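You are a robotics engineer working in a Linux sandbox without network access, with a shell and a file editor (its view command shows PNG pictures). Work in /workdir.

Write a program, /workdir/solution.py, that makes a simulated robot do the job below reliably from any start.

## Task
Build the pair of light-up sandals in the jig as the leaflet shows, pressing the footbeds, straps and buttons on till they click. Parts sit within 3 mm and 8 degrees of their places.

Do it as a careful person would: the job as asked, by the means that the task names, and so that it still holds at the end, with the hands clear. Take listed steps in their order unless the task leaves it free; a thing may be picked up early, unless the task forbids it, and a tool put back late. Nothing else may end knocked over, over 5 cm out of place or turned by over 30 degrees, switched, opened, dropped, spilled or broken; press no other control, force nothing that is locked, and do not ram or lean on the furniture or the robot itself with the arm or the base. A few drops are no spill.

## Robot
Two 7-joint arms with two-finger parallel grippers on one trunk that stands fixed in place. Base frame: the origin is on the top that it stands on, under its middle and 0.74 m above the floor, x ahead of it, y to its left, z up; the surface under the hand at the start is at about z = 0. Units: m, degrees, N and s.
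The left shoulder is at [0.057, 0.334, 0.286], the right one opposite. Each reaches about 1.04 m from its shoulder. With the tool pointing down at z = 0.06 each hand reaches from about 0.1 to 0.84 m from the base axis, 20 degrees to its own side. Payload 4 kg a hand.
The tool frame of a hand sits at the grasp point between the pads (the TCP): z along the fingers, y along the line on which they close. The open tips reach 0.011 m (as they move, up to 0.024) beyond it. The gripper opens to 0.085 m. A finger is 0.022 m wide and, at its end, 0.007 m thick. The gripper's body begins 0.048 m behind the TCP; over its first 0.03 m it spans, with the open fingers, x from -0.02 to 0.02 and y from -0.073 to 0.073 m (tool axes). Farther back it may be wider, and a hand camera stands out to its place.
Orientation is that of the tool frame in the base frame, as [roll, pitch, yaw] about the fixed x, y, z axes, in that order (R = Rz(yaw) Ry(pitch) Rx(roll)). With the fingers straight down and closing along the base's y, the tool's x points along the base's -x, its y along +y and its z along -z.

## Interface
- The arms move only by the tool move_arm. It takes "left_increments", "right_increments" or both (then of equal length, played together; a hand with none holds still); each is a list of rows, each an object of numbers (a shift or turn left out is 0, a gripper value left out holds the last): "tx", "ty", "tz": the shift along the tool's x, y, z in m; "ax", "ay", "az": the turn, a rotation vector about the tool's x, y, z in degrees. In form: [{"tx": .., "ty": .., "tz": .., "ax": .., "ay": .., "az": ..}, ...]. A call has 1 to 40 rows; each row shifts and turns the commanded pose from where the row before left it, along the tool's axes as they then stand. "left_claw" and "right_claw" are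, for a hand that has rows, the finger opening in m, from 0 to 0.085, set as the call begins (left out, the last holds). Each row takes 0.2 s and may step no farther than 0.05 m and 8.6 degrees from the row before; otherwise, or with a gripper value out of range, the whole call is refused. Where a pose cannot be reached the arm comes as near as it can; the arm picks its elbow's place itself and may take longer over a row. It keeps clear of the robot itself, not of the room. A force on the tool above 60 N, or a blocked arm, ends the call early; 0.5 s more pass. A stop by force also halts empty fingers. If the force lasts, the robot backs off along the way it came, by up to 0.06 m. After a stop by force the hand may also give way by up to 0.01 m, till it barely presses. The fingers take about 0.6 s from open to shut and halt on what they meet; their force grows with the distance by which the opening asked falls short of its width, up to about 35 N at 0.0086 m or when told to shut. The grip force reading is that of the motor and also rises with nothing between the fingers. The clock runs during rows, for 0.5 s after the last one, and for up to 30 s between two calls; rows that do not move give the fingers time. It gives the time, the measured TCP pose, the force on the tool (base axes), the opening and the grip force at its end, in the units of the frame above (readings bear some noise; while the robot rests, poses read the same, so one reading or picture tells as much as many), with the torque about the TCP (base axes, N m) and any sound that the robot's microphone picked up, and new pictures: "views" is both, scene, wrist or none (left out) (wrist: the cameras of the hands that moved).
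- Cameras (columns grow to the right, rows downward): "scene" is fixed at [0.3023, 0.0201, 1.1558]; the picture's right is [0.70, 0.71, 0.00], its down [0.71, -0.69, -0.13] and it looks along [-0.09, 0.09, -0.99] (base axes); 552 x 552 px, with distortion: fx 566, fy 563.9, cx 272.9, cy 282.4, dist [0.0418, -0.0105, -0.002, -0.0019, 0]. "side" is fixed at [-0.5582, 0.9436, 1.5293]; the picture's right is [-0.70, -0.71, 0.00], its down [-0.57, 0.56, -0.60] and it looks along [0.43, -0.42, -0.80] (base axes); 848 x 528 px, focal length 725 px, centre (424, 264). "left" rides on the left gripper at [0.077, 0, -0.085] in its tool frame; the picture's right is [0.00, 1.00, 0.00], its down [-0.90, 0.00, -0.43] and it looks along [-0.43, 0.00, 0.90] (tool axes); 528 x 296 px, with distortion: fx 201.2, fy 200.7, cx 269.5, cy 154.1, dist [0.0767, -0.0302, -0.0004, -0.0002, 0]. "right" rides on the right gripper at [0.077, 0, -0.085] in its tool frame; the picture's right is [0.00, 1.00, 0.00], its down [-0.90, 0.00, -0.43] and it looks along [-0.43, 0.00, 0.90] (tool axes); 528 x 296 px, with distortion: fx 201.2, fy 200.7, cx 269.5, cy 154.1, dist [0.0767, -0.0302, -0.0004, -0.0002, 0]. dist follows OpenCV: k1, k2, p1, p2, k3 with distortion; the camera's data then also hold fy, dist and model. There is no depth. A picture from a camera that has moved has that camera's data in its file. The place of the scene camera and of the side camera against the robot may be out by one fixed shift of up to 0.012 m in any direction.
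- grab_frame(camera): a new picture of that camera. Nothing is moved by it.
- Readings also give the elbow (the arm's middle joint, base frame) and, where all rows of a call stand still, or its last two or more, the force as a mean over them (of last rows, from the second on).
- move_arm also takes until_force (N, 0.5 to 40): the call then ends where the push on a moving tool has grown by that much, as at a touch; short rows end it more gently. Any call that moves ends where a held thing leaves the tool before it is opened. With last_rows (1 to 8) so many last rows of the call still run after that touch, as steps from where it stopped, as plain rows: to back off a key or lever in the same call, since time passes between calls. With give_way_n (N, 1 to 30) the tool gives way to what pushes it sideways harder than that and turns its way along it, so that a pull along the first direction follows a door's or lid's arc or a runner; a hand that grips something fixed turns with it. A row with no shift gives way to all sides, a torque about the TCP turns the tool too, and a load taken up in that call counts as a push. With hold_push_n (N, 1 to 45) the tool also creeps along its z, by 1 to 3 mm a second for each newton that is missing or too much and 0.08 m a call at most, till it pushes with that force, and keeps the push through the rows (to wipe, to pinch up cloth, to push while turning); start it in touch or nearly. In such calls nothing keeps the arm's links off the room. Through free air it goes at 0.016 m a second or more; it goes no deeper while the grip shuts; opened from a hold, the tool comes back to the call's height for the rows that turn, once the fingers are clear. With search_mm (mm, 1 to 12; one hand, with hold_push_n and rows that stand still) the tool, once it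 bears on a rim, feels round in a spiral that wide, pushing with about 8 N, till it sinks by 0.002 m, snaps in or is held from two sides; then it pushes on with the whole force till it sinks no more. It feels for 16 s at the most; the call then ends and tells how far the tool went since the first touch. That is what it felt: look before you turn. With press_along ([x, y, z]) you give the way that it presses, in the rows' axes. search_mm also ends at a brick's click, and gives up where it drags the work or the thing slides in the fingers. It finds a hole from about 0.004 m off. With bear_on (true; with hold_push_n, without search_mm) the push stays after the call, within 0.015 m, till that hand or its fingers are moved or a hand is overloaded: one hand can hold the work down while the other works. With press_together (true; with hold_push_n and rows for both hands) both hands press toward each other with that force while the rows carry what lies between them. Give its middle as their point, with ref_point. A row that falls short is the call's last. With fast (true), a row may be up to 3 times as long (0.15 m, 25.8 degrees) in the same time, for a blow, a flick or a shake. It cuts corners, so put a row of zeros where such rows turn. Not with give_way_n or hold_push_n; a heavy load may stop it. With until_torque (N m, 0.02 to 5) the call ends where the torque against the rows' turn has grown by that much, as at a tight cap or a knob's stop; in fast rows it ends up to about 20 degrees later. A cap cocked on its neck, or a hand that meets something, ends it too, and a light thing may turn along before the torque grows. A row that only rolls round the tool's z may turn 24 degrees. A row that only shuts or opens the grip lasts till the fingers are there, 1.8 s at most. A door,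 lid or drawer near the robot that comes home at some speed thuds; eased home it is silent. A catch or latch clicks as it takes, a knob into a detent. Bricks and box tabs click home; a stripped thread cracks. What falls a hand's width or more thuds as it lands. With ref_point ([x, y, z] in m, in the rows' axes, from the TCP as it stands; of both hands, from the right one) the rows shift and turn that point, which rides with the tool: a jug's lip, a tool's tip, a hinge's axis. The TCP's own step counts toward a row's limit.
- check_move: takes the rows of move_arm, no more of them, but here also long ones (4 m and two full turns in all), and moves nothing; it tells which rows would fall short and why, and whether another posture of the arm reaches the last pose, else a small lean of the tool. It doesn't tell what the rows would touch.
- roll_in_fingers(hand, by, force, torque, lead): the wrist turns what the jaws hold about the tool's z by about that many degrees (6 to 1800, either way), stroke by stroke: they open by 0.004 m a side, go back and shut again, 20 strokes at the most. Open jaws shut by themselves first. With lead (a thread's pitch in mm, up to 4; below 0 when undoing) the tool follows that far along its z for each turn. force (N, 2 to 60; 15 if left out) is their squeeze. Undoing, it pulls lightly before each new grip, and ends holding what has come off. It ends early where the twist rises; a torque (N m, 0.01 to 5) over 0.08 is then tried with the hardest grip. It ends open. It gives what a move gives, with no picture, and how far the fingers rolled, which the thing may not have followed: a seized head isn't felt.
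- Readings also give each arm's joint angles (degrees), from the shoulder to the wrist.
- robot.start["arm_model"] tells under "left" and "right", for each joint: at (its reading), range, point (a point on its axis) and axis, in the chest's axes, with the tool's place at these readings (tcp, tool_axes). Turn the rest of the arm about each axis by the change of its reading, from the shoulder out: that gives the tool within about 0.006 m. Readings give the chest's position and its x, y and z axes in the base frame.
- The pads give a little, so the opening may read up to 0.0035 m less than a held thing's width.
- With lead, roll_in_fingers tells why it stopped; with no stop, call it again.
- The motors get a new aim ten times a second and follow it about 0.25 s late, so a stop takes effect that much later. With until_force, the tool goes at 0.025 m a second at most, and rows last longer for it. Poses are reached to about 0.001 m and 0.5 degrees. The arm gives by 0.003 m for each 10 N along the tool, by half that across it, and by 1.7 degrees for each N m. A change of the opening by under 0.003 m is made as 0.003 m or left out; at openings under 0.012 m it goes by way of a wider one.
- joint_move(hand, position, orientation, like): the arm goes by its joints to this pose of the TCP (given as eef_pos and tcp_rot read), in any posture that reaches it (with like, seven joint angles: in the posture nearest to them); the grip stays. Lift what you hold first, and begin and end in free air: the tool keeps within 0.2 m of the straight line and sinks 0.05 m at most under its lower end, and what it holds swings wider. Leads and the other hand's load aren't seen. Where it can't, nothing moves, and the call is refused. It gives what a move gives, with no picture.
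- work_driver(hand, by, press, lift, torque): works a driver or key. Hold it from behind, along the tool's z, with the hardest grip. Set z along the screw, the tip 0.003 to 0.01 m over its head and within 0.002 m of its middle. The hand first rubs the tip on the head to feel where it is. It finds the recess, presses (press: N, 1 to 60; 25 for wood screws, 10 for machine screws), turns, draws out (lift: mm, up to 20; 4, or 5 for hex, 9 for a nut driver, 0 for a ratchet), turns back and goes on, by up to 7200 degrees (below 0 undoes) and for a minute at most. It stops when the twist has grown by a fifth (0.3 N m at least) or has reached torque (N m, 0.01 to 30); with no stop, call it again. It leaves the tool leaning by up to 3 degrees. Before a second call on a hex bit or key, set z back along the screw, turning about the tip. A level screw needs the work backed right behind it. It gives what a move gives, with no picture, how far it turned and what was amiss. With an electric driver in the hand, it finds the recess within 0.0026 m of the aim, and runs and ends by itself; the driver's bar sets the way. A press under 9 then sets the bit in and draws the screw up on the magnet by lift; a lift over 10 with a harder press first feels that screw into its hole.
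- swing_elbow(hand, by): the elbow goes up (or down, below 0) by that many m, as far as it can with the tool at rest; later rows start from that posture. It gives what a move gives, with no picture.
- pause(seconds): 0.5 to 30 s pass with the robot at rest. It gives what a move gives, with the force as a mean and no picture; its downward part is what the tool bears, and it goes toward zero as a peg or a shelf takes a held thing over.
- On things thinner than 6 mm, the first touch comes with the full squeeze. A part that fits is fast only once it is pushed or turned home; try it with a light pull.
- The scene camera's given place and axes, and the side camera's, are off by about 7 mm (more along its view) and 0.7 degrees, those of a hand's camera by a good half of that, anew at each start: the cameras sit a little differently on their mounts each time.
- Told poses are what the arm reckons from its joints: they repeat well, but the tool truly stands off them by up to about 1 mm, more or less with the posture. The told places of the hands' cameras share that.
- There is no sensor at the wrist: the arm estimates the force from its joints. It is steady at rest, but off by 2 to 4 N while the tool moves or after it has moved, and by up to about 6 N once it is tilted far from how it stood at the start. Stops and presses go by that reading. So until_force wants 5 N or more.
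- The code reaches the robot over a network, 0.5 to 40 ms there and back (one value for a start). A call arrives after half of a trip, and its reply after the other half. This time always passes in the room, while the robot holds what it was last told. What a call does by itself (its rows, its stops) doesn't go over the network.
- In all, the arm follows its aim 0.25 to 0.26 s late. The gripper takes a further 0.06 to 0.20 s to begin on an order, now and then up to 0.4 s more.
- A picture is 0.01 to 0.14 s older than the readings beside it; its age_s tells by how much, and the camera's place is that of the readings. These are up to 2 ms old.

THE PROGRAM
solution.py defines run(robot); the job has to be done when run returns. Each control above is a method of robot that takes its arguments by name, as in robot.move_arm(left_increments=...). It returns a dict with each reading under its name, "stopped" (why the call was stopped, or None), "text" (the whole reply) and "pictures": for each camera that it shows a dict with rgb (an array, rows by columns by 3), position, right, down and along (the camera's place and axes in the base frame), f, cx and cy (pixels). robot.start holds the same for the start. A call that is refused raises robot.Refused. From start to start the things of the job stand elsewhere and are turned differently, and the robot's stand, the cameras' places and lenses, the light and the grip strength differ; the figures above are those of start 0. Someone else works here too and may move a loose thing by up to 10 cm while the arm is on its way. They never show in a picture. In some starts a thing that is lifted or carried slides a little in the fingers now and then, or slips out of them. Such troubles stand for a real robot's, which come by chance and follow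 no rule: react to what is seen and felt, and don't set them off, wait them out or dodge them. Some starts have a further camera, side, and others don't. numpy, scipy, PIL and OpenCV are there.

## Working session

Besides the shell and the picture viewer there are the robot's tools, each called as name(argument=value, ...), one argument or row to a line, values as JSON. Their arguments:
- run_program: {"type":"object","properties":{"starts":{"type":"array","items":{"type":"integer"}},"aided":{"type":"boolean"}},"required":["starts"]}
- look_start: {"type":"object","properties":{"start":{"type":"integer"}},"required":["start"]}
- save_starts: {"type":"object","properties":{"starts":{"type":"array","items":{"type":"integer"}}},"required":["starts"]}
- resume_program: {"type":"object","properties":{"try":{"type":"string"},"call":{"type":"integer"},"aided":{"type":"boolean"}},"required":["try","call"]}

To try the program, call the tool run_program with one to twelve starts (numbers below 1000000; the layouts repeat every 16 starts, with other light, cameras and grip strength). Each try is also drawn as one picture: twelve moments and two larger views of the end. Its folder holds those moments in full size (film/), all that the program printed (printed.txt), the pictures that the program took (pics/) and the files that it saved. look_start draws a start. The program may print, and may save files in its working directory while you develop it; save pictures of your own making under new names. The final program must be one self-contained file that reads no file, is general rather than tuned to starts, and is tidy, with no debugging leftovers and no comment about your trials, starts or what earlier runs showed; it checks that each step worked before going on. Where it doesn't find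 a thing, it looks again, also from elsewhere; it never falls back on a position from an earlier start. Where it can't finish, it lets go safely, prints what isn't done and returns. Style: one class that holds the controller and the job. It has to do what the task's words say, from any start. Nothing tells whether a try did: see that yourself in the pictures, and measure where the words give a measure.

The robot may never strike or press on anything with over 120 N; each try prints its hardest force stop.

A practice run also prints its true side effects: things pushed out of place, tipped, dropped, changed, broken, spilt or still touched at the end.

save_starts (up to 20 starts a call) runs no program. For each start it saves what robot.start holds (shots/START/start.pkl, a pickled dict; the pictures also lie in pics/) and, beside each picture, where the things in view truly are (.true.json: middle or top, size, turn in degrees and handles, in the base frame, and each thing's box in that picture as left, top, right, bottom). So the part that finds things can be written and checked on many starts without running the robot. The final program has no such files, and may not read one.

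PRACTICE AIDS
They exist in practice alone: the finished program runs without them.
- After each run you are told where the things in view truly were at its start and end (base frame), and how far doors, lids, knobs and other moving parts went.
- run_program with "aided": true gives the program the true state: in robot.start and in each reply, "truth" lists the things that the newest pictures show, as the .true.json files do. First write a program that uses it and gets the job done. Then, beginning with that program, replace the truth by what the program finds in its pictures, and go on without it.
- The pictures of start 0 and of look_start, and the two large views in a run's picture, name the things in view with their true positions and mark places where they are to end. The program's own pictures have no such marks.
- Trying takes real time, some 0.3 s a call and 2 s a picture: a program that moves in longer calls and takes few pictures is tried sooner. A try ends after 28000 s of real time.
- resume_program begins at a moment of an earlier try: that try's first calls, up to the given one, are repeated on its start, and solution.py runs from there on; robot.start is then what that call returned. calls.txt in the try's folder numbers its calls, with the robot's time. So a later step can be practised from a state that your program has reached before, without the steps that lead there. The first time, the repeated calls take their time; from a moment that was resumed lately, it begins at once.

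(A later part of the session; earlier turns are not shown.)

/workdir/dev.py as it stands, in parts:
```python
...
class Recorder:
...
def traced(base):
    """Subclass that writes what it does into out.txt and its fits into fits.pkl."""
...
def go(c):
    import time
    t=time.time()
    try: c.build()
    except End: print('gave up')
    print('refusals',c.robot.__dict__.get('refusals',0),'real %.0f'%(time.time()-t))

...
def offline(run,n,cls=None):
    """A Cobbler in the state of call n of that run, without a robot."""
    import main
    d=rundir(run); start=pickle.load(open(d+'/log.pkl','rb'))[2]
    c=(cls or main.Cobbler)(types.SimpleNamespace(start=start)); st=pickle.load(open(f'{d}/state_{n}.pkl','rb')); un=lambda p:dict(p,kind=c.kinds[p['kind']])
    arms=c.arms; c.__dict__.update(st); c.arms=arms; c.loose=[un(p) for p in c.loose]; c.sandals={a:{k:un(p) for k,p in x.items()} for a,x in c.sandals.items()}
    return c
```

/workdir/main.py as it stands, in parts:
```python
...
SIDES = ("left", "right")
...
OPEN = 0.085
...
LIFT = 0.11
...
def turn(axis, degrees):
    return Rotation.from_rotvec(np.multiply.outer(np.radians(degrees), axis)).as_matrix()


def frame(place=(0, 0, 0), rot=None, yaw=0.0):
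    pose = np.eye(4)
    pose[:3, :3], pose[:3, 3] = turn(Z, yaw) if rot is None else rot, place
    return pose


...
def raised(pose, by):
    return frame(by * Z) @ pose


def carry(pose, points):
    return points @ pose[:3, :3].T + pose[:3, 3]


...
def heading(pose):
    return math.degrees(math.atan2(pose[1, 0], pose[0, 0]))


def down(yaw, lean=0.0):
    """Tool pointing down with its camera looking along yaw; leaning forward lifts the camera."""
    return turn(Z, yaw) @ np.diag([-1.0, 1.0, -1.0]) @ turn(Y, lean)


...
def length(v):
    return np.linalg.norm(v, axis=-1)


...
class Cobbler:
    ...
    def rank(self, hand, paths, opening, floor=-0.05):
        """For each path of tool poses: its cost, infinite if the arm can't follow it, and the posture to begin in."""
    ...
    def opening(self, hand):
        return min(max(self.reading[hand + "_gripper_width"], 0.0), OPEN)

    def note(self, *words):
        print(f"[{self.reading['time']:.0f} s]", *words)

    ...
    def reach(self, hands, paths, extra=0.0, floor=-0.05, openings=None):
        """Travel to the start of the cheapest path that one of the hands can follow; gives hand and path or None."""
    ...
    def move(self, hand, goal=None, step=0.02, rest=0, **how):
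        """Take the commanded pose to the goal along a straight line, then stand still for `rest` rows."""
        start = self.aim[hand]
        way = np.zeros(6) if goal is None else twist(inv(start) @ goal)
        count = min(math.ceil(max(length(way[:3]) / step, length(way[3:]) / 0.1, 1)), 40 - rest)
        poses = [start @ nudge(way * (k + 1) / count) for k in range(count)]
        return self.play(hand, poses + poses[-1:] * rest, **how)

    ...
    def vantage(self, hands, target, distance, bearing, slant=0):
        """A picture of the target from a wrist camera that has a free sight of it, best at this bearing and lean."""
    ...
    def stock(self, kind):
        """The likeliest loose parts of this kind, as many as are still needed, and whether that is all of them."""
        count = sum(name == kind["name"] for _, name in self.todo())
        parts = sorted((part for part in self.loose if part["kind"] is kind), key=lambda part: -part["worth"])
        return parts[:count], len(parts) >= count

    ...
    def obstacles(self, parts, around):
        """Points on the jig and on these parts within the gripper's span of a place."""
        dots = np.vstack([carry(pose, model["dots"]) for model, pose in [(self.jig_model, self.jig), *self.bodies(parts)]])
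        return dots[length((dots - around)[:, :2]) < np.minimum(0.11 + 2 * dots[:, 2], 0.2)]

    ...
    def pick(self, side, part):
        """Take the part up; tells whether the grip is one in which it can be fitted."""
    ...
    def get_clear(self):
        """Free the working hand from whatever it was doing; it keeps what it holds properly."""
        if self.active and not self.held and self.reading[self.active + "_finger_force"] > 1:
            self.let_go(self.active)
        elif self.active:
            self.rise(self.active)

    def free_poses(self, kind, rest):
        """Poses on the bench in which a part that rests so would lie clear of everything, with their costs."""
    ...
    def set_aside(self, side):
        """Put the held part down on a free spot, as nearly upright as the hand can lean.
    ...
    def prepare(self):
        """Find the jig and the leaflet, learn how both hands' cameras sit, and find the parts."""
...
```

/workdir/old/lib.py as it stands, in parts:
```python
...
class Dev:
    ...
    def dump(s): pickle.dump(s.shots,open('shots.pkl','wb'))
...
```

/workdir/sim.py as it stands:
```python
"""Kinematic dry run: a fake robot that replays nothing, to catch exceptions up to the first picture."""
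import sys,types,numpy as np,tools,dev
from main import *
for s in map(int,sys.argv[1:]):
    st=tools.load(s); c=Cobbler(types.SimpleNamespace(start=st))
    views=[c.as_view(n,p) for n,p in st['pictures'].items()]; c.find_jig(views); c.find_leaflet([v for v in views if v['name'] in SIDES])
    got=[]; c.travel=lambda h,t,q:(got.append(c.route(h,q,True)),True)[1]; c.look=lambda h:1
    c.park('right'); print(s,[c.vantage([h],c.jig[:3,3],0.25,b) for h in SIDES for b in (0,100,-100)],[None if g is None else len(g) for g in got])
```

```bash
cd /workdir && cat > tmp/why.py <<'E'
import sys,dev,main,numpy as np,pickle,time
from main import *
run,n=sys.argv[1],int(sys.argv[2]); name=sys.argv[3]; P=np.array([float(sys.argv[4]),float(sys.argv[5]),0])/1000; yaw=float(sys.argv[6])
c=dev.offline(run,n); kind=c.kinds[name]; pose=frame(P,yaw=yaw)
print('jig',c.jig[:3,3])
for p in c.loose:
    if length(p['pose'][:3,3]-P)<0.2: print(p['kind']['name'],p['pose'][:2,3]*1e3,heading(p['pose']))
dots=c.obstacles([p for p in c.loose if length(p['pose'][:3,3]-P)>0.01],P)
for dd,lab in ((dots,'with neighbours'),(dots[:0],'alone')):
 for f in (c.fitting_holds,c.fetching_holds):
  t0=time.time(); H=list(f(kind,pose,dd)); print(lab,f.__name__,len(H),'%.2f s'%(time.time()-t0))
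  for hand in SIDES if H else []:
    costs,_=c.rank(hand,[[raised(t,LIFT),t] for _,t,_ in H],np.array([w for *_,w in H])+0.006)
    c2,_=c.rank(hand,[[t] for _,t,_ in H],np.array([w for *_,w in H])+0.006)
    for (k,t,w),a,b in zip(H,costs,c2):
        if np.isfinite(b): print(hand,'w',w,'z',t[:3,2].round(2),'x',t[:3,0].round(2),'%.1f | %.1f %.1f'%(k,a,b))
E
./py tmp/why.py 17_14 99 "light module" 130 -441 -34; ./py tmp/why.py 17_17 217 "arch shank" 168 -404 -49
```

```text
jig [ 0.28  0.02 -0.  ]
left footbed [ 231.48 -309.72] -67.69111357652224
light module [ 130.03 -442.66] 147.0079260349658
with neighbours fitting_holds 2 0.00 s
with neighbours fetching_holds 36 0.06 s
right w 0.027 z [-0.36  0.25 -0.9 ] x [-0.75  0.5   0.44] 1.7 | 1.5 1.1
right w 0.027 z [-0.36  0.25 -0.9 ] x [ 0.75 -0.5  -0.44] 1.7 | 1.3 1.0
alone fitting_holds 2 0.00 s
alone fetching_holds 36 0.04 s
right w 0.027 z [-0.36  0.25 -0.9 ] x [-0.75  0.5   0.44] 1.7 | 1.5 1.1
right w 0.027 z [-0.36  0.25 -0.9 ] x [ 0.75 -0.5  -0.44] 1.7 | 1.3 1.0
jig [ 0.28  0.07 -0.  ]
heel strap [ 178.77 -349.7 ] 178.85780112765949
toe strap [ 186.74 -495.24] 16.283578845296976
arch shank [ 167.02 -403.83] 131.85251458305302
flower button [ 319.24 -363.85] -7.713258555642071
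left footbed [ 215.07 -211.33] -122.76006527928728
with neighbours fitting_holds 0 0.00 s
with neighbours fetching_holds 16 0.16 s
alone fitting_holds 2 0.00 s
alone fetching_holds 72 0.08 s
left w 0.012 z [-0.18 -0.16 -0.97] x [-0.73 -0.64  0.24] 1.1 | 1.0 0.6
left w 0.012 z [-0.33 -0.29 -0.9 ] x [-0.68 -0.59  0.44] 1.7 | 1.7 0.4
left w 0.012 z [-0.46 -0.4  -0.79] x [-0.59 -0.52  0.62] 2.2 | 1.5 0.3
left w 0.012 z [-0.55 -0.48 -0.68] x [-0.51 -0.45  0.73] 2.5 | 0.3 0.2
left w 0.012 z [-0.63 -0.54 -0.56] x [-0.42 -0.37  0.83] 2.7 | 0.2 0.2
left w 0.012 z [-0.18 -0.16 -0.97] x [ 0.73  0.64 -0.24] 1.1 | 1.1 0.8
left w 0.012 z [-0.33 -0.29 -0.9 ] x [ 0.68  0.59 -0.44] 1.7 | 1.9 0.6
left w 0.012 z [-0.46 -0.4  -0.79] x [ 0.59  0.52 -0.62] 2.2 | 1.7 0.4
left w 0.012 z [-0.18 -0.16 -0.97] x [-0.73 -0.64  0.24] 1.1 | 1.6 0.9
left w 0.012 z [-0.33 -0.29 -0.9 ] x [-0.68 -0.59  0.44] 1.7 | 1.1 0.6
left w 0.012 z [-0.46 -0.4  -0.79] x [-0.59 -0.52  0.62] 2.2 | 1.5 0.4
left w 0.012 z [-0.55 -0.48 -0.68] x [-0.51 -0.45  0.73] 2.5 | 0.4 0.3
left w 0.012 z [-0.63 -0.54 -0.56] x [-0.42 -0.37  0.83] 2.7 | 0.3 0.3
left w 0.012 z [-0.18 -0.16 -0.97] x [ 0.73  0.64 -0.24] 1.1 | 1.7 1.1
left w 0.012 z [-0.33 -0.29 -0.9 ] x [ 0.68  0.59 -0.44] 1.7 | 1.2 0.8
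left w 0.012 z [-0.46 -0.4  -0.79] x [ 0.59  0.52 -0.62] 2.2 | 1.6 0.5
left w 0.012 z [-0.18 -0.16 -0.97] x [-0.73 -0.64  0.24] 1.1 | 0.6 0.4
left w 0.012 z [-0.33 -0.29 -0.9 ] x [-0.68 -0.59  0.44] 1.7 | inf 0.3
left w 0.012 z [-0.46 -0.4  -0.79] x [-0.59 -0.52  0.62] 2.2 | 1.4 0.2
left w 0.012 z [-0.55 -0.48 -0.68] x [-0.51 -0.45  0.73] 2.5 | 0.2 0.2
left w 0.012 z [-0.63 -0.54 -0.56] x [-0.42 -0.37  0.83] 2.7 | 0.2 0.2
left w 0.012 z [-0.18 -0.16 -0.97] x [ 0.73  0.64 -0.24] 1.1 | 0.8 0.6
left w 0.012 z [-0.33 -0.29 -0.9 ] x [ 0.68  0.59 -0.44] 1.7 | inf 0.5
left w 0.012 z [-0.46 -0.4  -0.79] x [ 0.59  0.52 -0.62] 2.2 | 1.6 0.4
right w 0.012 z [-0.46 -0.4  -0.79] x [-0.59 -0.52  0.62] 2.2 | 1.0 0.8
right w 0.012 z [-0.55 -0.48 -0.68] x [-0.51 -0.45  0.73] 2.5 | 0.6 0.5
right w 0.012 z [-0.63 -0.54 -0.56] x [-0.42 -0.37  0.83] 2.7 | 0.7 0.7
right w 0.012 z [-0.46 -0.4  -0.79] x [ 0.59  0.52 -0.62] 2.2 | 0.9 0.8
right w 0.012 z [-0.46 -0.4  -0.79] x [-0.59 -0.52  0.62] 2.2 | 1.6 1.1
right w 0.012 z [-0.55 -0.48 -0.68] x [-0.51 -0.45  0.73] 2.5 | 0.7 0.6
right w 0.012 z [-0.63 -0.54 -0.56] x [-0.42 -0.37  0.83] 2.7 | 0.8 0.7
right w 0.012 z [-0.46 -0.4  -0.79] x [ 0.59  0.52 -0.62] 2.2 | 1.3 1.0
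right w 0.012 z [-0.46 -0.4  -0.79] x [-0.59 -0.52  0.62] 2.2 | 0.8 0.6
right w 0.012 z [-0.55 -0.48 -0.68] x [-0.51 -0.45  0.73] 2.5 | 0.5 0.5
right w 0.012 z [-0.63 -0.54 -0.56] x [-0.42 -0.37  0.83] 2.7 | 0.5 0.5
right w 0.012 z [-0.46 -0.4  -0.79] x [ 0.59  0.52 -0.62] 2.2 | 0.7 0.7
```

```bash
cd /workdir && cat > collect.py <<'E'
"""Survey, then drop some parts and take pictures of them."""
import pickle, numpy as np, dev
from main import *
class Collect(Cobbler):
    def build(s):
        s.prepare()
        s.w('surveyed',len(s.loose))
        pack=lambda p:dict(p,kind=p['kind']['name'])
        def snap():
            st={k:getattr(s,k) for k in dev.STATE}; st.update(loose=[pack(p) for p in s.loose],sandals={a:{n:pack(p) for n,p in d.items()} for a,d in s.sandals.items()})
            pickle.dump(st,open(f'state_{s.robot.n}.pkl','wb'))
        snap()
        print('survey: call',s.robot.n,'t %.0f'%s.reading['time'],'loose',len(s.loose),'missing',[n for n,k in s.kinds.items() if not s.stock(k)[1]])
        rng=np.random.default_rng(int(abs(s.jig[0,3]*1e7)))
        names=list(rng.permutation(list(s.kinds)))[:5]; drops=[]
        for name in names:
            kind=s.kinds[name]
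            try:
                s.get_clear(); s.shunned=[]; s.fallen=False
                if not s.stock(kind)[0]: continue
                s.pick('left',s.stock(kind)[0][0]); hand=s.held['hand']
                spots=sorted(s.free_poses(kind,np.eye(4)),key=lambda x:x[0]+rng.uniform(0,1))[:10]
                places=[p[:3,3] for _,p in spots]
                if rng.uniform()<0.3 and 'sole' not in name: places=[carry(s.jig,np.r_[rng.uniform(-0.1,0.1,2),0]) for _ in range(10)]
                lean=rng.choice([0,60,100,125],p=[0.15,0.2,0.3,0.35])
                paths=[[frame(p+[0,0,0.11+0.06*(lean>90)],down(y,lean))] for p in places for y in range(0,360,45)]
                costs,starts=s.rank(hand,paths,s.opening(hand),0.03)
                ok=s.reach([hand],[[frame(p[0][:3,3]+[0,0,0.03],down(heading(p[0])+180,min(lean,50)))] for p in paths],np.where(np.isfinite(costs),costs,99))
                if not ok: s.set_aside(None); continue
                i=ok[1]; place=paths[i][0][:3,3]
                if np.isfinite(costs[i]) and lean>50:
                    high=raised(paths[i][0],0.08); s.move(hand,raised(s.aim[hand],0.08)); s.move(hand,high); s.move(hand,paths[i][0])
                back=frame(place+[0,0,0.12],down(heading(paths[i][0])+180,min(lean,40))) if lean<90 else frame(place+[0,0,0.15],paths[i][0][:3,:3]@turn(Y,40-lean))
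                s.held=None; s.move(hand,claw=OPEN,rest=4); s.move(hand,raised(s.aim[hand],0.08)); s.move(hand,back)
                s.vantage(SIDES,place*[1,1,0],0.29,0); first=s.robot.n
                target=place*[1,1,0]; b=rng.uniform(0,360)
                calls=[first]
                for k in range(3):
                    if s.vantage(SIDES,target,0.21,b+120*k,-25) is not None: calls.append(s.robot.n)
                snap(); drops.append(dict(name=name,place=place,calls=calls,state=s.robot.n,lean=lean)); pickle.dump(drops,open('drops.pkl','wb'))
            except RuntimeError as e: s.note(name,e)
        print('drops',len(drops))
E
cat > solution.py <<'E'
import sys; sys.path.insert(0,'/workdir')
from main import *
import dev, collect
def run(robot):
    dev.go(dev.traced(collect.Collect)(dev.Recorder(robot)))
E
./py sim.py 0 2>&1 | tail -3
```

```text
0 [1, 1, 1, 1, 1, 1] [2, 1, 1, 1, 1, 1, 1]
```

run_program(
  starts=[18,19,20,21,22,23,24,25],
  aided=true,
)

```text
start 18: the program crashed; ended at 338 s after 103 calls; force stops 0; side effects: none; picture: runs/018_start18/film.png
truly, at the start (base frame, m): left outsole middle [0.221, 0.24, 0.009], turned -84.0 degrees; light module middle [0.016, 0.403, 0.004], turned -157.0 degrees; arch shank middle [0.263, 0.512, 0.004], turned -122.0 degrees; ball cushion middle [0.062, 0.566, 0.004], turned 129.0 degrees; right outsole middle [0.158, -0.094, 0.009], turned -116.0 degrees; light module middle [-0.004, -0.133, 0.004], turned -159.0 degrees; arch shank middle [0.189, -0.346, 0.004], turned -57.0 degrees; ball cushion middle [-0.006, -0.215, 0.004], turned 157.0 degrees; left footbed middle [0.208, -0.242, 0.005], turned -94.0 degrees; toe strap middle [0.396, 0.301, 0.025], turned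 108.0 degrees; flower button middle [0.362, 0.193, 0.005], turned -51.0 degrees; instep strap middle [0.248, 0.582, 0.03], turned 123.0 degrees; round button middle [0.261, 0.454, 0.005], turned -20.0 degrees; heel strap middle [0.366, 0.507, 0.023], turned -32.0 degrees; right footbed middle [0.216, 0.389, 0.005], turned -98.0 degrees; toe strap middle [0.35, -0.255, 0.025], turned -6.0 degrees
truly, at the end (base frame, m): left outsole middle [0.221, 0.24, 0.009], turned -84.0 degrees; light module middle [0.016, 0.403, 0.004], turned -157.0 degrees; arch shank middle [0.263, 0.512, 0.004], turned -122.0 degrees; ball cushion middle [0.062, 0.566, 0.004], turned 129.0 degrees; right outsole middle [0.158, -0.094, 0.009], turned -116.0 degrees; light module middle [-0.004, -0.133, 0.004], turned -159.0 degrees; arch shank middle [0.189, -0.346, 0.004], turned -57.0 degrees; ball cushion middle [-0.006, -0.215, 0.004], turned 157.0 degrees; left footbed middle [0.396, 0.026, 0.018], turned 80.0 degrees; toe strap middle [0.111, -0.229, 0.01], turned 83.0 degrees; flower button middle [0.362, 0.193, 0.005], turned -51.0 degrees; instep strap middle [0.248, 0.582, 0.03], turned 123.0 degrees; round button middle [0.261, 0.454, 0.005], turned -20.0 degrees; heel strap middle [0.366, 0.507, 0.023], turned -32.0 degrees; right footbed middle [0.216, 0.389, 0.005], turned -98.0 degrees; toe strap middle [0.35, -0.255, 0.025], turned -6.0 degrees
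survey: call 42 t 201 loose 20 missing []
Traceback (most recent call last):
  File "solution.py", line 5, in run
    dev.go(dev.traced(collect.Collect)(dev.Recorder(robot)))
    ~~~~~~^^^^^^^^^^^^^^^^^^^^^^^^^^^^^^^^^^^^^^^^^^^^^^^^^^
  File "/workdir/dev.py", line 120, in go
    try: c.build()
         ~~~~~~~^^
  File "/workdir/collect.py", line 21, in build
    s.pick('left',s.stock(kind)[0][0]); hand=s.held['hand']
    ~~~~~~^^^^^^^^^^^^^^^^^^^^^^^^^^^^
  File "/workdir/dev.py", line 88, in f
    try: return getattr(super(T,s),name)(*a,**k)
                ~~~~~~~~~~~~~~~~~~~~~~~~^^^^^^^^
  File "/workdir/main.py", line 1343, in pick
    part, hand, grip, width, final = self.hover(side, part)
                                     ~~~~~~~~~~^^^^^^^^^^^^
  File "/workdir/main.py", line 1309, in hover
    hand, grip, width, final = self.approach(side, part)
                               ~~~~~~~~~~~~~^^^^^^^^^^^^
  File "/workdir/main.py", line 1280, in approach
    costs = np.array(costs) + (self.onward_costs(side, kind, grips) if final else 0)
                               ~~~~~~~~~~~~~~~~~^^^^^^^^^^^^^^^^^^^
  File "/workdir/main.py", line 1266, in onward_costs
    paths, crowding = (np.concatenate(column) for column in zip(*(self.ways_in(side, kind, grip) for grip in grips)))
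                                                            ~~~^^^^^^^^^^^^^^^^^^^^^^^^^^^^^^^^^^^^^^^^^^^^^^^^^^^^^
  File "/workdir/main.py", line 1266, in <genexpr>
    paths, crowding = (np.concatenate(column) for column in zip(*(self.ways_in(side, kind, grip) for grip in grips)))
                                                                  ~~~~~~~~~~~~^^^^^^^^^^^^^^^^^^
  File "/workdir/main.py", line 1257, in ways_in
    seat, support = self.seat(side, kind), self.sandals[side].get(kind.get("stud"))
                    ~~~~~~~~~^^^^^^^^^^^^
  File "/workdir/main.py", line 1249, in seat
    strap = sandal[kind["stud"]]
            ~~~~~~^^^^^^^^^^^^^^
KeyError: 'instep strap'

start 19: the program crashed; ended at 195 s after 63 calls; force stops 0; side effects: none; picture: runs/018_start19/film.png
truly, at the start (base frame, m): left outsole middle [0.22, 0.098, 0.009], turned -91.0 degrees; light module middle [0.343, 0.029, 0.004], turned -167.0 degrees; arch shank middle [0.079, 0.256, 0.004], turned -124.0 degrees; ball cushion middle [0.457, 0.208, 0.004], turned -83.0 degrees; right outsole middle [0.274, -0.233, 0.009], turned -87.0 degrees; light module middle [-0.029, -0.453, 0.004], turned -149.0 degrees; ball cushion middle [0.084, -0.454, 0.004], turned -155.0 degrees; left footbed middle [0.25, -0.356, 0.005], turned -65.0 degrees; toe strap middle [0.152, 0.465, 0.025], turned -31.0 degrees; flower button middle [0.428, 0.327, 0.005], turned -178.0 degrees; instep strap middle [-0.055, 0.159, 0.03], turned 126.0 degrees; round button middle [0.235, 0.3, 0.005], turned -81.0 degrees; heel strap middle [-0.067, 0.339, 0.023], turned -169.0 degrees; right footbed middle [0.26, 0.23, 0.005], turned -102.0 degrees; toe strap middle [0.155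, -0.622, 0.025], turned 86.0 degrees; flower button middle [0.378, -0.39, 0.005], turned 150.0 degrees
truly, at the end (base frame, m): left outsole middle [0.22, 0.098, 0.009], turned -91.0 degrees; light module middle [0.343, 0.029, 0.004], turned -167.0 degrees; arch shank middle [0.079, 0.256, 0.004], turned -124.0 degrees; ball cushion middle [0.457, 0.208, 0.004], turned -83.0 degrees; right outsole middle [0.274, -0.233, 0.009], turned -87.0 degrees; light module middle [-0.029, -0.453, 0.004], turned -149.0 degrees; ball cushion middle [0.084, -0.454, 0.004], turned -155.0 degrees; left footbed middle [0.25, -0.356, 0.005], turned -65.0 degrees; toe strap middle [0.152, 0.465, 0.025], turned -31.0 degrees; flower button middle [0.428, 0.327, 0.005], turned -178.0 degrees; instep strap middle [-0.055, 0.159, 0.03], turned 126.0 degrees; round button middle [0.235, 0.3, 0.005], turned -81.0 degrees; heel strap middle [-0.067, 0.339, 0.023], turned -169.0 degrees; right footbed middle [0.26, 0.23, 0.005], turned -102.0 degrees; toe strap middle [0.155, -0.622, 0.025], turned 86.0 degrees; flower button middle [0.378, -0.39, 0.005], turned 150.0 degrees
survey: call 33 t 141 loose 20 missing []
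Traceback (most recent call last):
  File "solution.py", line 5, in run
    dev.go(dev.traced(collect.Collect)(dev.Recorder(robot)))
    ~~~~~~^^^^^^^^^^^^^^^^^^^^^^^^^^^^^^^^^^^^^^^^^^^^^^^^^^
  File "/workdir/dev.py", line 120, in go
    try: c.build()
         ~~~~~~~^^
  File "/workdir/collect.py", line 21, in build
    s.pick('left',s.stock(kind)[0][0]); hand=s.held['hand']
    ~~~~~~^^^^^^^^^^^^^^^^^^^^^^^^^^^^
  File "/workdir/dev.py", line 88, in f
    try: return getattr(super(T,s),name)(*a,**k)
                ~~~~~~~~~~~~~~~~~~~~~~~~^^^^^^^^
  File "/workdir/main.py", line 1343, in pick
    part, hand, grip, width, final = self.hover(side, part)
                                     ~~~~~~~~~~^^^^^^^^^^^^
  File "/workdir/main.py", line 1309, in hover
    hand, grip, width, final = self.approach(side, part)
                               ~~~~~~~~~~~~~^^^^^^^^^^^^
  File "/workdir/main.py", line 1280, in approach
    costs = np.array(costs) + (self.onward_costs(side, kind, grips) if final else 0)
                               ~~~~~~~~~~~~~~~~~^^^^^^^^^^^^^^^^^^^
  File "/workdir/main.py", line 1266, in onward_costs
    paths, crowding = (np.concatenate(column) for column in zip(*(self.ways_in(side, kind, grip) for grip in grips)))
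                                                            ~~~^^^^^^^^^^^^^^^^^^^^^^^^^^^^^^^^^^^^^^^^^^^^^^^^^^^^^
  File "/workdir/main.py", line 1266, in <genexpr>
    paths, crowding = (np.concatenate(column) for column in zip(*(self.ways_in(side, kind, grip) for grip in grips)))
                                                                  ~~~~~~~~~~~~^^^^^^^^^^^^^^^^^^
  File "/workdir/main.py", line 1257, in ways_in
    seat, support = self.seat(side, kind), self.sandals[side].get(kind.get("stud"))
                    ~~~~~~~~~^^^^^^^^^^^^
  File "/workdir/main.py", line 1249, in seat
    strap = sandal[kind["stud"]]
            ~~~~~~^^^^^^^^^^^^^^
KeyError: 'instep strap'

start 20: the program ran to its end; ended at 461 s after 157 calls; force stops 0; side effects: none; picture: runs/018_start20/film.png
truly, at the start (base frame, m): left outsole middle [0.277, 0.146, 0.009], turned -105.0 degrees; light module middle [0.233, 0.487, 0.004], turned -132.0 degrees; arch shank middle [0.166, 0.462, 0.004], turned -95.0 degrees; ball cushion middle [0.412, 0.001, 0.004], turned -57.0 degrees; right outsole middle [0.241, -0.221, 0.009], turned -95.0 degrees; light module middle [0.123, -0.419, 0.004], turned 166.0 degrees; arch shank middle [0.221, -0.426, 0.004], turned -102.0 degrees; ball cushion middle [0.345, -0.54, 0.004], turned 91.0 degrees; left footbed middle [0.296, -0.331, 0.005], turned -93.0 degrees; toe strap middle [0.24, 0.349, 0.025], turned -49.0 degrees; flower button middle [0.475, 0.289, 0.005], turned 29.0 degrees; instep strap middle [0.079, 0.248, 0.03], turned 173.0 degrees; round button middle [0.418, 0.263, 0.005], turned -20.0 degrees; heel strap middle [0.346, 0.454, 0.023], turned 127.0 degrees; right footbed middle [0.251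, 0.258, 0.005], turned -90.0 degrees; toe strap middle [0.44, -0.464, 0.025], turned -35.0 degrees
truly, at the end (base frame, m): left outsole middle [0.319, 0.264, 0.016], turned -8.0 degrees; light module middle [0.233, 0.487, 0.004], turned -132.0 degrees; arch shank middle [0.46, 0.271, 0.004], turned -116.0 degrees; ball cushion middle [0.412, 0.001, 0.004], turned -57.0 degrees; right outsole middle [0.241, -0.221, 0.009], turned -95.0 degrees; light module middle [0.444, -0.335, 0.01], turned 76.0 degrees; arch shank middle [0.221, -0.426, 0.004], turned -102.0 degrees; ball cushion middle [0.345, -0.54, 0.004], turned 91.0 degrees; left footbed middle [0.397, 0.248, 0.015], turned -14.0 degrees; toe strap middle [0.198, 0.41, 0.025], turned -36.0 degrees; flower button middle [0.479, 0.296, 0.005], turned 59.0 degrees; instep strap middle [0.079, 0.248, 0.03], turned 173.0 degrees; heel strap middle [0.346, 0.454, 0.023], turned 127.0 degrees; right footbed middle [0.366, 0.188, 0.005], turned -104.0 degrees; toe strap middle [0.44, -0.464, 0.025], turned -35.0 degrees; instep strap middle [0.425, -0.182, 0.03], turned -72.0 degrees
survey: call 30 t 141 loose 21 missing []
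[224 s] #69 light module it slipped out of the fingers
drops 4
refusals 1 real 394

start 21: the program crashed; ended at 288 s after 85 calls; force stops 0; side effects: none; picture: runs/018_start21/film.png
truly, at the start (base frame, m): left outsole middle [0.274, 0.087, 0.009], turned -91.0 degrees; light module middle [0.163, 0.368, 0.004], turned -150.0 degrees; arch shank middle [0.284, 0.366, 0.004], turned -107.0 degrees; ball cushion middle [0.346, 0.323, 0.004], turned -56.0 degrees; right outsole middle [0.274, -0.257, 0.009], turned -86.0 degrees; light module middle [0.323, -0.54, 0.004], turned 86.0 degrees; arch shank middle [0.176, -0.544, 0.004], turned -102.0 degrees; ball cushion middle [0.468, -0.373, 0.004], turned 174.0 degrees; left footbed middle [0.294, -0.36, 0.005], turned -91.0 degrees; toe strap middle [0.401, 0.055, 0.025], turned 68.0 degrees; flower button middle [0.293, 0.287, 0.005], turned -30.0 degrees; instep strap middle [0.082, 0.057, 0.03], turned 36.0 degrees; round button middle [0.115, -0.003, 0.005], turned -167.0 degrees; heel strap middle [0.153, 0.244, 0.023], turned 52.0 degrees; right footbed middle [0.29, 0.19, 0.005], turned -83.0 degrees; toe strap middle [0.217, -0.438, 0.025], turned -159.0 degrees
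truly, at the end (base frame, m): left outsole middle [0.274, 0.087, 0.009], turned -92.0 degrees; light module middle [0.163, 0.368, 0.004], turned -150.0 degrees; arch shank middle [0.284, 0.366, 0.004], turned -107.0 degrees; ball cushion middle [0.346, 0.323, 0.004], turned -56.0 degrees; right outsole middle [0.31, 0.109, 0.027], turned -23.0 degrees; light module middle [0.323, -0.54, 0.004], turned 86.0 degrees; arch shank middle [0.176, -0.544, 0.004], turned -102.0 degrees; ball cushion middle [0.468, -0.373, 0.004], turned 174.0 degrees; left footbed middle [0.294, -0.36, 0.005], turned -91.0 degrees; toe strap middle [0.401, 0.055, 0.025], turned 68.0 degrees; flower button middle [0.293, 0.287, 0.005], turned -30.0 degrees; instep strap middle [0.082, 0.057, 0.03], turned 36.0 degrees; round button middle [0.115, -0.003, 0.005], turned -167.0 degrees; heel strap middle [0.153, 0.244, 0.023], turned 52.0 degrees; right footbed middle [0.491, 0.282, 0.005], turned -50.0 degrees; toe strap middle [0.217, -0.438, 0.025], turned -159.0 degrees
survey: call 31 t 164 loose 20 missing []
Traceback (most recent call last):
  File "solution.py", line 5, in run
    dev.go(dev.traced(collect.Collect)(dev.Recorder(robot)))
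    ~~~~~~^^^^^^^^^^^^^^^^^^^^^^^^^^^^^^^^^^^^^^^^^^^^^^^^^^
  File "/workdir/dev.py", line 120, in go
    try: c.build()
         ~~~~~~~^^
  File "/workdir/collect.py", line 21, in build
    s.pick('left',s.stock(kind)[0][0]); hand=s.held['hand']
    ~~~~~~^^^^^^^^^^^^^^^^^^^^^^^^^^^^
  File "/workdir/dev.py", line 88, in f
    try: return getattr(super(T,s),name)(*a,**k)
                ~~~~~~~~~~~~~~~~~~~~~~~~^^^^^^^^
  File "/workdir/main.py", line 1343, in pick
    part, hand, grip, width, final = self.hover(side, part)
                                     ~~~~~~~~~~^^^^^^^^^^^^
  File "/workdir/main.py", line 1309, in hover
    hand, grip, width, final = self.approach(side, part)
                               ~~~~~~~~~~~~~^^^^^^^^^^^^
  File "/workdir/main.py", line 1280, in approach
    costs = np.array(costs) + (self.onward_costs(side, kind, grips) if final else 0)
                               ~~~~~~~~~~~~~~~~~^^^^^^^^^^^^^^^^^^^
  File "/workdir/main.py", line 1266, in onward_costs
    paths, crowding = (np.concatenate(column) for column in zip(*(self.ways_in(side, kind, grip) for grip in grips)))
                                                            ~~~^^^^^^^^^^^^^^^^^^^^^^^^^^^^^^^^^^^^^^^^^^^^^^^^^^^^^
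  File "/workdir/main.py", line 1266, in <genexpr>
    paths, crowding = (np.concatenate(column) for column in zip(*(self.ways_in(side, kind, grip) for grip in grips)))
                                                                  ~~~~~~~~~~~~^^^^^^^^^^^^^^^^^^
  File "/workdir/main.py", line 1257, in ways_in
    seat, support = self.seat(side, kind), self.sandals[side].get(kind.get("stud"))
                    ~~~~~~~~~^^^^^^^^^^^^
  File "/workdir/main.py", line 1249, in seat
    strap = sandal[kind["stud"]]
            ~~~~~~^^^^^^^^^^^^^^
KeyError: 'toe strap'

start 22: the program crashed; ended at 454 s after 149 calls; force stops 0; side effects: none; picture: runs/018_start22/film.png
truly, at the start (base frame, m): left outsole middle [0.169, 0.041, 0.009], turned -79.0 degrees; light module middle [0.365, 0.261, 0.004], turned -112.0 degrees; arch shank middle [0.274, 0.322, 0.004], turned -88.0 degrees; ball cushion middle [0.306, 0.241, 0.004], turned -173.0 degrees; right outsole middle [0.212, -0.318, 0.009], turned -86.0 degrees; light module middle [0.283, -0.663, 0.004], turned 122.0 degrees; arch shank middle [0.126, -0.544, 0.004], turned -53.0 degrees; ball cushion middle [-0.014, -0.459, 0.004], turned 115.0 degrees; left footbed middle [0.237, -0.436, 0.005], turned -86.0 degrees; toe strap middle [0.35, 0.051, 0.025], turned 133.0 degrees; flower button middle [0.123, 0.141, 0.005], turned -104.0 degrees; instep strap middle [0.395, 0.149, 0.03], turned -62.0 degrees; round button middle [0.055, 0.17, 0.005], turned -141.0 degrees; heel strap middle [0.204, 0.257, 0.023], turned 6.0 degrees; right footbed middle [0.24, 0.153, 0.005], turned -87.0 degrees; toe strap middle [0.101, -0.424, 0.025], turned -24.0 degrees
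truly, at the end (base frame, m): left outsole middle [0.169, 0.041, 0.009], turned -79.0 degrees; light module middle [0.495, 0.093, 0.004], turned -159.0 degrees; arch shank middle [0.274, 0.322, 0.004], turned -88.0 degrees; ball cushion middle [0.306, 0.241, 0.004], turned -173.0 degrees; right outsole middle [0.212, -0.318, 0.009], turned -86.0 degrees; light module middle [0.283, -0.663, 0.004], turned 122.0 degrees; arch shank middle [0.126, -0.544, 0.004], turned -53.0 degrees; ball cushion middle [0.276, -0.045, 0.019], turned 66.0 degrees; left footbed middle [0.406, 0.098, 0.032], turned -26.0 degrees; toe strap middle [0.456, 0.096, 0.01], turned -69.0 degrees; flower button middle [0.123, 0.141, 0.005], turned -104.0 degrees; instep strap middle [0.393, 0.153, 0.031], turned -65.0 degrees; round button middle [0.055, 0.17, 0.005], turned -141.0 degrees; heel strap middle [0.204, 0.257, 0.023], turned 6.0 degrees; right footbed middle [0.24, 0.153, 0.005], turned -87.0 degrees; toe strap middle [0.101, -0.424, 0.025], turned -24.0 degrees
survey: call 27 t 140 loose 20 missing []
Traceback (most recent call last):
  File "solution.py", line 5, in run
    dev.go(dev.traced(collect.Collect)(dev.Recorder(robot)))
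    ~~~~~~^^^^^^^^^^^^^^^^^^^^^^^^^^^^^^^^^^^^^^^^^^^^^^^^^^
  File "/workdir/dev.py", line 120, in go
    try: c.build()
         ~~~~~~~^^
  File "/workdir/collect.py", line 21, in build
    s.pick('left',s.stock(kind)[0][0]); hand=s.held['hand']
    ~~~~~~^^^^^^^^^^^^^^^^^^^^^^^^^^^^
  File "/workdir/dev.py", line 88, in f
    try: return getattr(super(T,s),name)(*a,**k)
                ~~~~~~~~~~~~~~~~~~~~~~~~^^^^^^^^
  File "/workdir/main.py", line 1343, in pick
    part, hand, grip, width, final = self.hover(side, part)
                                     ~~~~~~~~~~^^^^^^^^^^^^
  File "/workdir/main.py", line 1309, in hover
    hand, grip, width, final = self.approach(side, part)
                               ~~~~~~~~~~~~~^^^^^^^^^^^^
  File "/workdir/main.py", line 1280, in approach
    costs = np.array(costs) + (self.onward_costs(side, kind, grips) if final else 0)
                               ~~~~~~~~~~~~~~~~~^^^^^^^^^^^^^^^^^^^
  File "/workdir/main.py", line 1266, in onward_costs
    paths, crowding = (np.concatenate(column) for column in zip(*(self.ways_in(side, kind, grip) for grip in grips)))
                                                            ~~~^^^^^^^^^^^^^^^^^^^^^^^^^^^^^^^^^^^^^^^^^^^^^^^^^^^^^
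  File "/workdir/main.py", line 1266, in <genexpr>
    paths, crowding = (np.concatenate(column) for column in zip(*(self.ways_in(side, kind, grip) for grip in grips)))
                                                                  ~~~~~~~~~~~~^^^^^^^^^^^^^^^^^^
  File "/workdir/main.py", line 1257, in ways_in
    seat, support = self.seat(side, kind), self.sandals[side].get(kind.get("stud"))
                    ~~~~~~~~~^^^^^^^^^^^^
  File "/workdir/main.py", line 1249, in seat
    strap = sandal[kind["stud"]]
            ~~~~~~^^^^^^^^^^^^^^
KeyError: 'toe strap'

start 23: the program crashed; ended at 658 s after 207 calls; force stops 0; side effects: none; picture: runs/018_start23/film.png
truly, at the start (base frame, m): left outsole middle [0.258, 0.072, 0.009], turned -88.0 degrees; light module middle [0.189, 0.299, 0.004], turned -42.0 degrees; arch shank middle [0.26, 0.372, 0.004], turned -124.0 degrees; ball cushion middle [0.314, 0.294, 0.004], turned 6.0 degrees; right outsole middle [0.218, -0.277, 0.009], turned -89.0 degrees; light module middle [0.389, -0.518, 0.004], turned -107.0 degrees; arch shank middle [0.14, -0.515, 0.004], turned -111.0 degrees; ball cushion middle [0.299, -0.509, 0.004], turned -12.0 degrees; left footbed middle [0.256, -0.382, 0.005], turned -89.0 degrees; toe strap middle [0.178, 0.44, 0.025], turned -42.0 degrees; flower button middle [-0.018, 0.24, 0.005], turned -30.0 degrees; instep strap middle [0.446, 0.177, 0.03], turned -116.0 degrees; round button middle [0.283, 0.428, 0.005], turned 72.0 degrees; heel strap middle [-0.043, 0.095, 0.023], turned 180.0 degrees; right footbed middle [0.25, 0.198, 0.005], turned -99.0 degrees; toe strap middle [0.312, -0.588, 0.025], turned -166.0 degrees
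truly, at the end (base frame, m): left outsole middle [0.258, 0.072, 0.009], turned -88.0 degrees; light module middle [0.389, 0.082, 0.004], turned 156.0 degrees; arch shank middle [0.26, 0.372, 0.004], turned -124.0 degrees; ball cushion middle [0.314, 0.294, 0.004], turned 6.0 degrees; right outsole middle [0.371, 0.306, 0.009], turned 8.0 degrees; light module middle [0.389, -0.518, 0.004], turned -107.0 degrees; arch shank middle [0.14, -0.515, 0.004], turned -111.0 degrees; ball cushion middle [0.299, -0.509, 0.004], turned -12.0 degrees; left footbed middle [0.043, -0.181, 0.005], turned -50.0 degrees; toe strap middle [0.178, 0.44, 0.025], turned -42.0 degrees; flower button middle [-0.018, 0.24, 0.005], turned -30.0 degrees; instep strap middle [0.43, 0.214, 0.01], turned -30.0 degrees; round button middle [0.283, 0.428, 0.005], turned 72.0 degrees; heel strap middle [-0.043, 0.095, 0.023], turned 180.0 degrees; right footbed middle [0.25, 0.198, 0.005], turned -99.0 degrees; toe strap middle [0.312, -0.588, 0.025], turned -166.0 degrees
survey: call 79 t 322 loose 19 missing ['heel strap']
Traceback (most recent call last):
  File "solution.py", line 5, in run
    dev.go(dev.traced(collect.Collect)(dev.Recorder(robot)))
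    ~~~~~~^^^^^^^^^^^^^^^^^^^^^^^^^^^^^^^^^^^^^^^^^^^^^^^^^^
  File "/workdir/dev.py", line 120, in go
    try: c.build()
         ~~~~~~~^^
  File "/workdir/collect.py", line 21, in build
    s.pick('left',s.stock(kind)[0][0]); hand=s.held['hand']
    ~~~~~~^^^^^^^^^^^^^^^^^^^^^^^^^^^^
  File "/workdir/dev.py", line 88, in f
    try: return getattr(super(T,s),name)(*a,**k)
                ~~~~~~~~~~~~~~~~~~~~~~~~^^^^^^^^
  File "/workdir/main.py", line 1343, in pick
    part, hand, grip, width, final = self.hover(side, part)
                                     ~~~~~~~~~~^^^^^^^^^^^^
  File "/workdir/main.py", line 1309, in hover
    hand, grip, width, final = self.approach(side, part)
                               ~~~~~~~~~~~~~^^^^^^^^^^^^
  File "/workdir/main.py", line 1280, in approach
    costs = np.array(costs) + (self.onward_costs(side, kind, grips) if final else 0)
                               ~~~~~~~~~~~~~~~~~^^^^^^^^^^^^^^^^^^^
  File "/workdir/main.py", line 1266, in onward_costs
    paths, crowding = (np.concatenate(column) for column in zip(*(self.ways_in(side, kind, grip) for grip in grips)))
                                                            ~~~^^^^^^^^^^^^^^^^^^^^^^^^^^^^^^^^^^^^^^^^^^^^^^^^^^^^^
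  File "/workdir/main.py", line 1266, in <genexpr>
    paths, crowding = (np.concatenate(column) for column in zip(*(self.ways_in(side, kind, grip) for grip in grips)))
                                                                  ~~~~~~~~~~~~^^^^^^^^^^^^^^^^^^
  File "/workdir/main.py", line 1257, in ways_in
    seat, support = self.seat(side, kind), self.sandals[side].get(kind.get("stud"))
                    ~~~~~~~~~^^^^^^^^^^^^
  File "/workdir/main.py", line 1249, in seat
    strap = sandal[kind["stud"]]
            ~~~~~~^^^^^^^^^^^^^^
KeyError: 'toe strap'

start 24: the program crashed; ended at 151 s after 38 calls; force stops 0; side effects: none; picture: runs/018_start24/film.png
truly, at the start (base frame, m): left outsole middle [0.237, 0.232, 0.009], turned -96.0 degrees; light module middle [0.377, 0.322, 0.004], turned 105.0 degrees; arch shank middle [0.319, 0.493, 0.004], turned -131.0 degrees; ball cushion middle [0.387, 0.543, 0.004], turned -122.0 degrees; right outsole middle [0.281, -0.094, 0.009], turned -86.0 degrees; light module middle [0.187, -0.3, 0.004], turned 132.0 degrees; arch shank middle [0.274, -0.35, 0.004], turned -102.0 degrees; ball cushion middle [0.339, -0.331, 0.004], turned -140.0 degrees; left footbed middle [0.294, -0.209, 0.005], turned -72.0 degrees; toe strap middle [0.146, 0.556, 0.025], turned -17.0 degrees; flower button middle [0.33, 0.446, 0.005], turned -77.0 degrees; instep strap middle [0.266, 0.603, 0.03], turned 112.0 degrees; round button middle [0.467, 0.44, 0.005], turned -59.0 degrees; heel strap middle [0.094, 0.465, 0.023], turned -106.0 degrees; right footbed middle [0.256, 0.336, 0.005], turned -96.0 degrees; toe strap middle [0.196, -0.461, 0.025], turned -45.0 degrees
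truly, at the end (base frame, m): left outsole middle [0.237, 0.232, 0.009], turned -96.0 degrees; light module middle [0.377, 0.322, 0.004], turned 105.0 degrees; arch shank middle [0.319, 0.493, 0.004], turned -131.0 degrees; ball cushion middle [0.387, 0.543, 0.004], turned -122.0 degrees; right outsole middle [0.281, -0.094, 0.009], turned -86.0 degrees; light module middle [0.187, -0.3, 0.004], turned 132.0 degrees; arch shank middle [0.274, -0.35, 0.004], turned -102.0 degrees; ball cushion middle [0.339, -0.331, 0.004], turned -140.0 degrees; left footbed middle [0.294, -0.209, 0.005], turned -72.0 degrees; toe strap middle [0.146, 0.556, 0.025], turned -17.0 degrees; flower button middle [0.33, 0.446, 0.005], turned -77.0 degrees; instep strap middle [0.266, 0.603, 0.03], turned 112.0 degrees; round button middle [0.467, 0.44, 0.005], turned -59.0 degrees; heel strap middle [0.094, 0.465, 0.023], turned -106.0 degrees; right footbed middle [0.256, 0.336, 0.005], turned -96.0 degrees; toe strap middle [0.196, -0.461, 0.025], turned -45.0 degrees
survey: call 38 t 151 loose 20 missing []
Traceback (most recent call last):
  File "solution.py", line 5, in run
    dev.go(dev.traced(collect.Collect)(dev.Recorder(robot)))
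    ~~~~~~^^^^^^^^^^^^^^^^^^^^^^^^^^^^^^^^^^^^^^^^^^^^^^^^^^
  File "/workdir/dev.py", line 120, in go
    try: c.build()
         ~~~~~~~^^
  File "/workdir/collect.py", line 21, in build
    s.pick('left',s.stock(kind)[0][0]); hand=s.held['hand']
    ~~~~~~^^^^^^^^^^^^^^^^^^^^^^^^^^^^
  File "/workdir/dev.py", line 88, in f
    try: return getattr(super(T,s),name)(*a,**k)
                ~~~~~~~~~~~~~~~~~~~~~~~~^^^^^^^^
  File "/workdir/main.py", line 1343, in pick
    part, hand, grip, width, final = self.hover(side, part)
                                     ~~~~~~~~~~^^^^^^^^^^^^
  File "/workdir/main.py", line 1309, in hover
    hand, grip, width, final = self.approach(side, part)
                               ~~~~~~~~~~~~~^^^^^^^^^^^^
  File "/workdir/main.py", line 1280, in approach
    costs = np.array(costs) + (self.onward_costs(side, kind, grips) if final else 0)
                               ~~~~~~~~~~~~~~~~~^^^^^^^^^^^^^^^^^^^
  File "/workdir/main.py", line 1266, in onward_costs
    paths, crowding = (np.concatenate(column) for column in zip(*(self.ways_in(side, kind, grip) for grip in grips)))
                                                            ~~~^^^^^^^^^^^^^^^^^^^^^^^^^^^^^^^^^^^^^^^^^^^^^^^^^^^^^
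  File "/workdir/main.py", line 1266, in <genexpr>
    paths, crowding = (np.concatenate(column) for column in zip(*(self.ways_in(side, kind, grip) for grip in grips)))
                                                                  ~~~~~~~~~~~~^^^^^^^^^^^^^^^^^^
  File "/workdir/main.py", line 1257, in ways_in
    seat, support = self.seat(side, kind), self.sandals[side].get(kind.get("stud"))
                    ~~~~~~~~~^^^^^^^^^^^^
  File "/workdir/main.py", line 1249, in seat
    strap = sandal[kind["stud"]]
            ~~~~~~^^^^^^^^^^^^^^
KeyError: 'toe strap'

start 25: the program ran to its end; ended at 529 s after 176 calls; force stops 0; side effects: none; picture: runs/018_start25/film.png
truly, at the start (base frame, m): left outsole middle [0.209, -0.016, 0.009], turned -100.0 degrees; light module middle [0.04, -0.102, 0.004], turned 63.0 degrees; arch shank middle [0.239, 0.262, 0.004], turned -64.0 degrees; ball cushion middle [0.372, 0.367, 0.004], turned 139.0 degrees; right outsole middle [0.271, -0.362, 0.009], turned -106.0 degrees; light module middle [0.183, -0.689, 0.004], turned 68.0 degrees; arch shank middle [0.119, -0.621, 0.004], turned -48.0 degrees; ball cushion middle [0.174, -0.583, 0.004], turned -178.0 degrees; left footbed middle [0.22, -0.497, 0.005], turned -77.0 degrees; toe strap middle [0.429, 0.091, 0.025], turned 85.0 degrees; flower button middle [0.024, 0.104, 0.005], turned -36.0 degrees; instep strap middle [0.011, 0.241, 0.03], turned 75.0 degrees; round button middle [0.381, -0.01, 0.005], turned 64.0 degrees; heel strap middle [0.189, 0.353, 0.023], turned -1.0 degrees; right footbed middle [0.209, 0.119, 0.005], turned -71.0 degrees; toe strap middle [0.382, -0.621, 0.025], turned 17.0 degrees
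truly, at the end (base frame, m): left outsole middle [0.209, -0.016, 0.009], turned -100.0 degrees; light module middle [0.04, -0.102, 0.004], turned 63.0 degrees; arch shank middle [0.239, 0.262, 0.004], turned -64.0 degrees; ball cushion middle [0.372, 0.367, 0.004], turned 139.0 degrees; right outsole middle [0.271, -0.362, 0.009], turned -106.0 degrees; light module middle [0.193, 0.05, 0.004], turned -106.0 degrees; arch shank middle [0.119, -0.621, 0.004], turned -48.0 degrees; ball cushion middle [0.174, -0.583, 0.004], turned -178.0 degrees; left footbed middle [0.407, 0.167, 0.005], turned 0.0 degrees; toe strap middle [0.318, -0.01, 0.023], turned -151.0 degrees; flower button middle [0.024, 0.104, 0.005], turned -36.0 degrees; instep strap middle [0.011, 0.241, 0.03], turned 75.0 degrees; round button middle [0.381, -0.01, 0.005], turned 64.0 degrees; heel strap middle [0.189, 0.353, 0.023], turned -1.0 degrees; right footbed middle [0.471, 0.144, 0.011], turned -94.0 degrees; toe strap middle [0.382, -0.621, 0.025], turned 17.0 degrees
survey: call 46 t 206 loose 20 missing []
[390 s] #121 right outsole the fingers didn't get hold of it
drops 4
refusals 0 real 458
```

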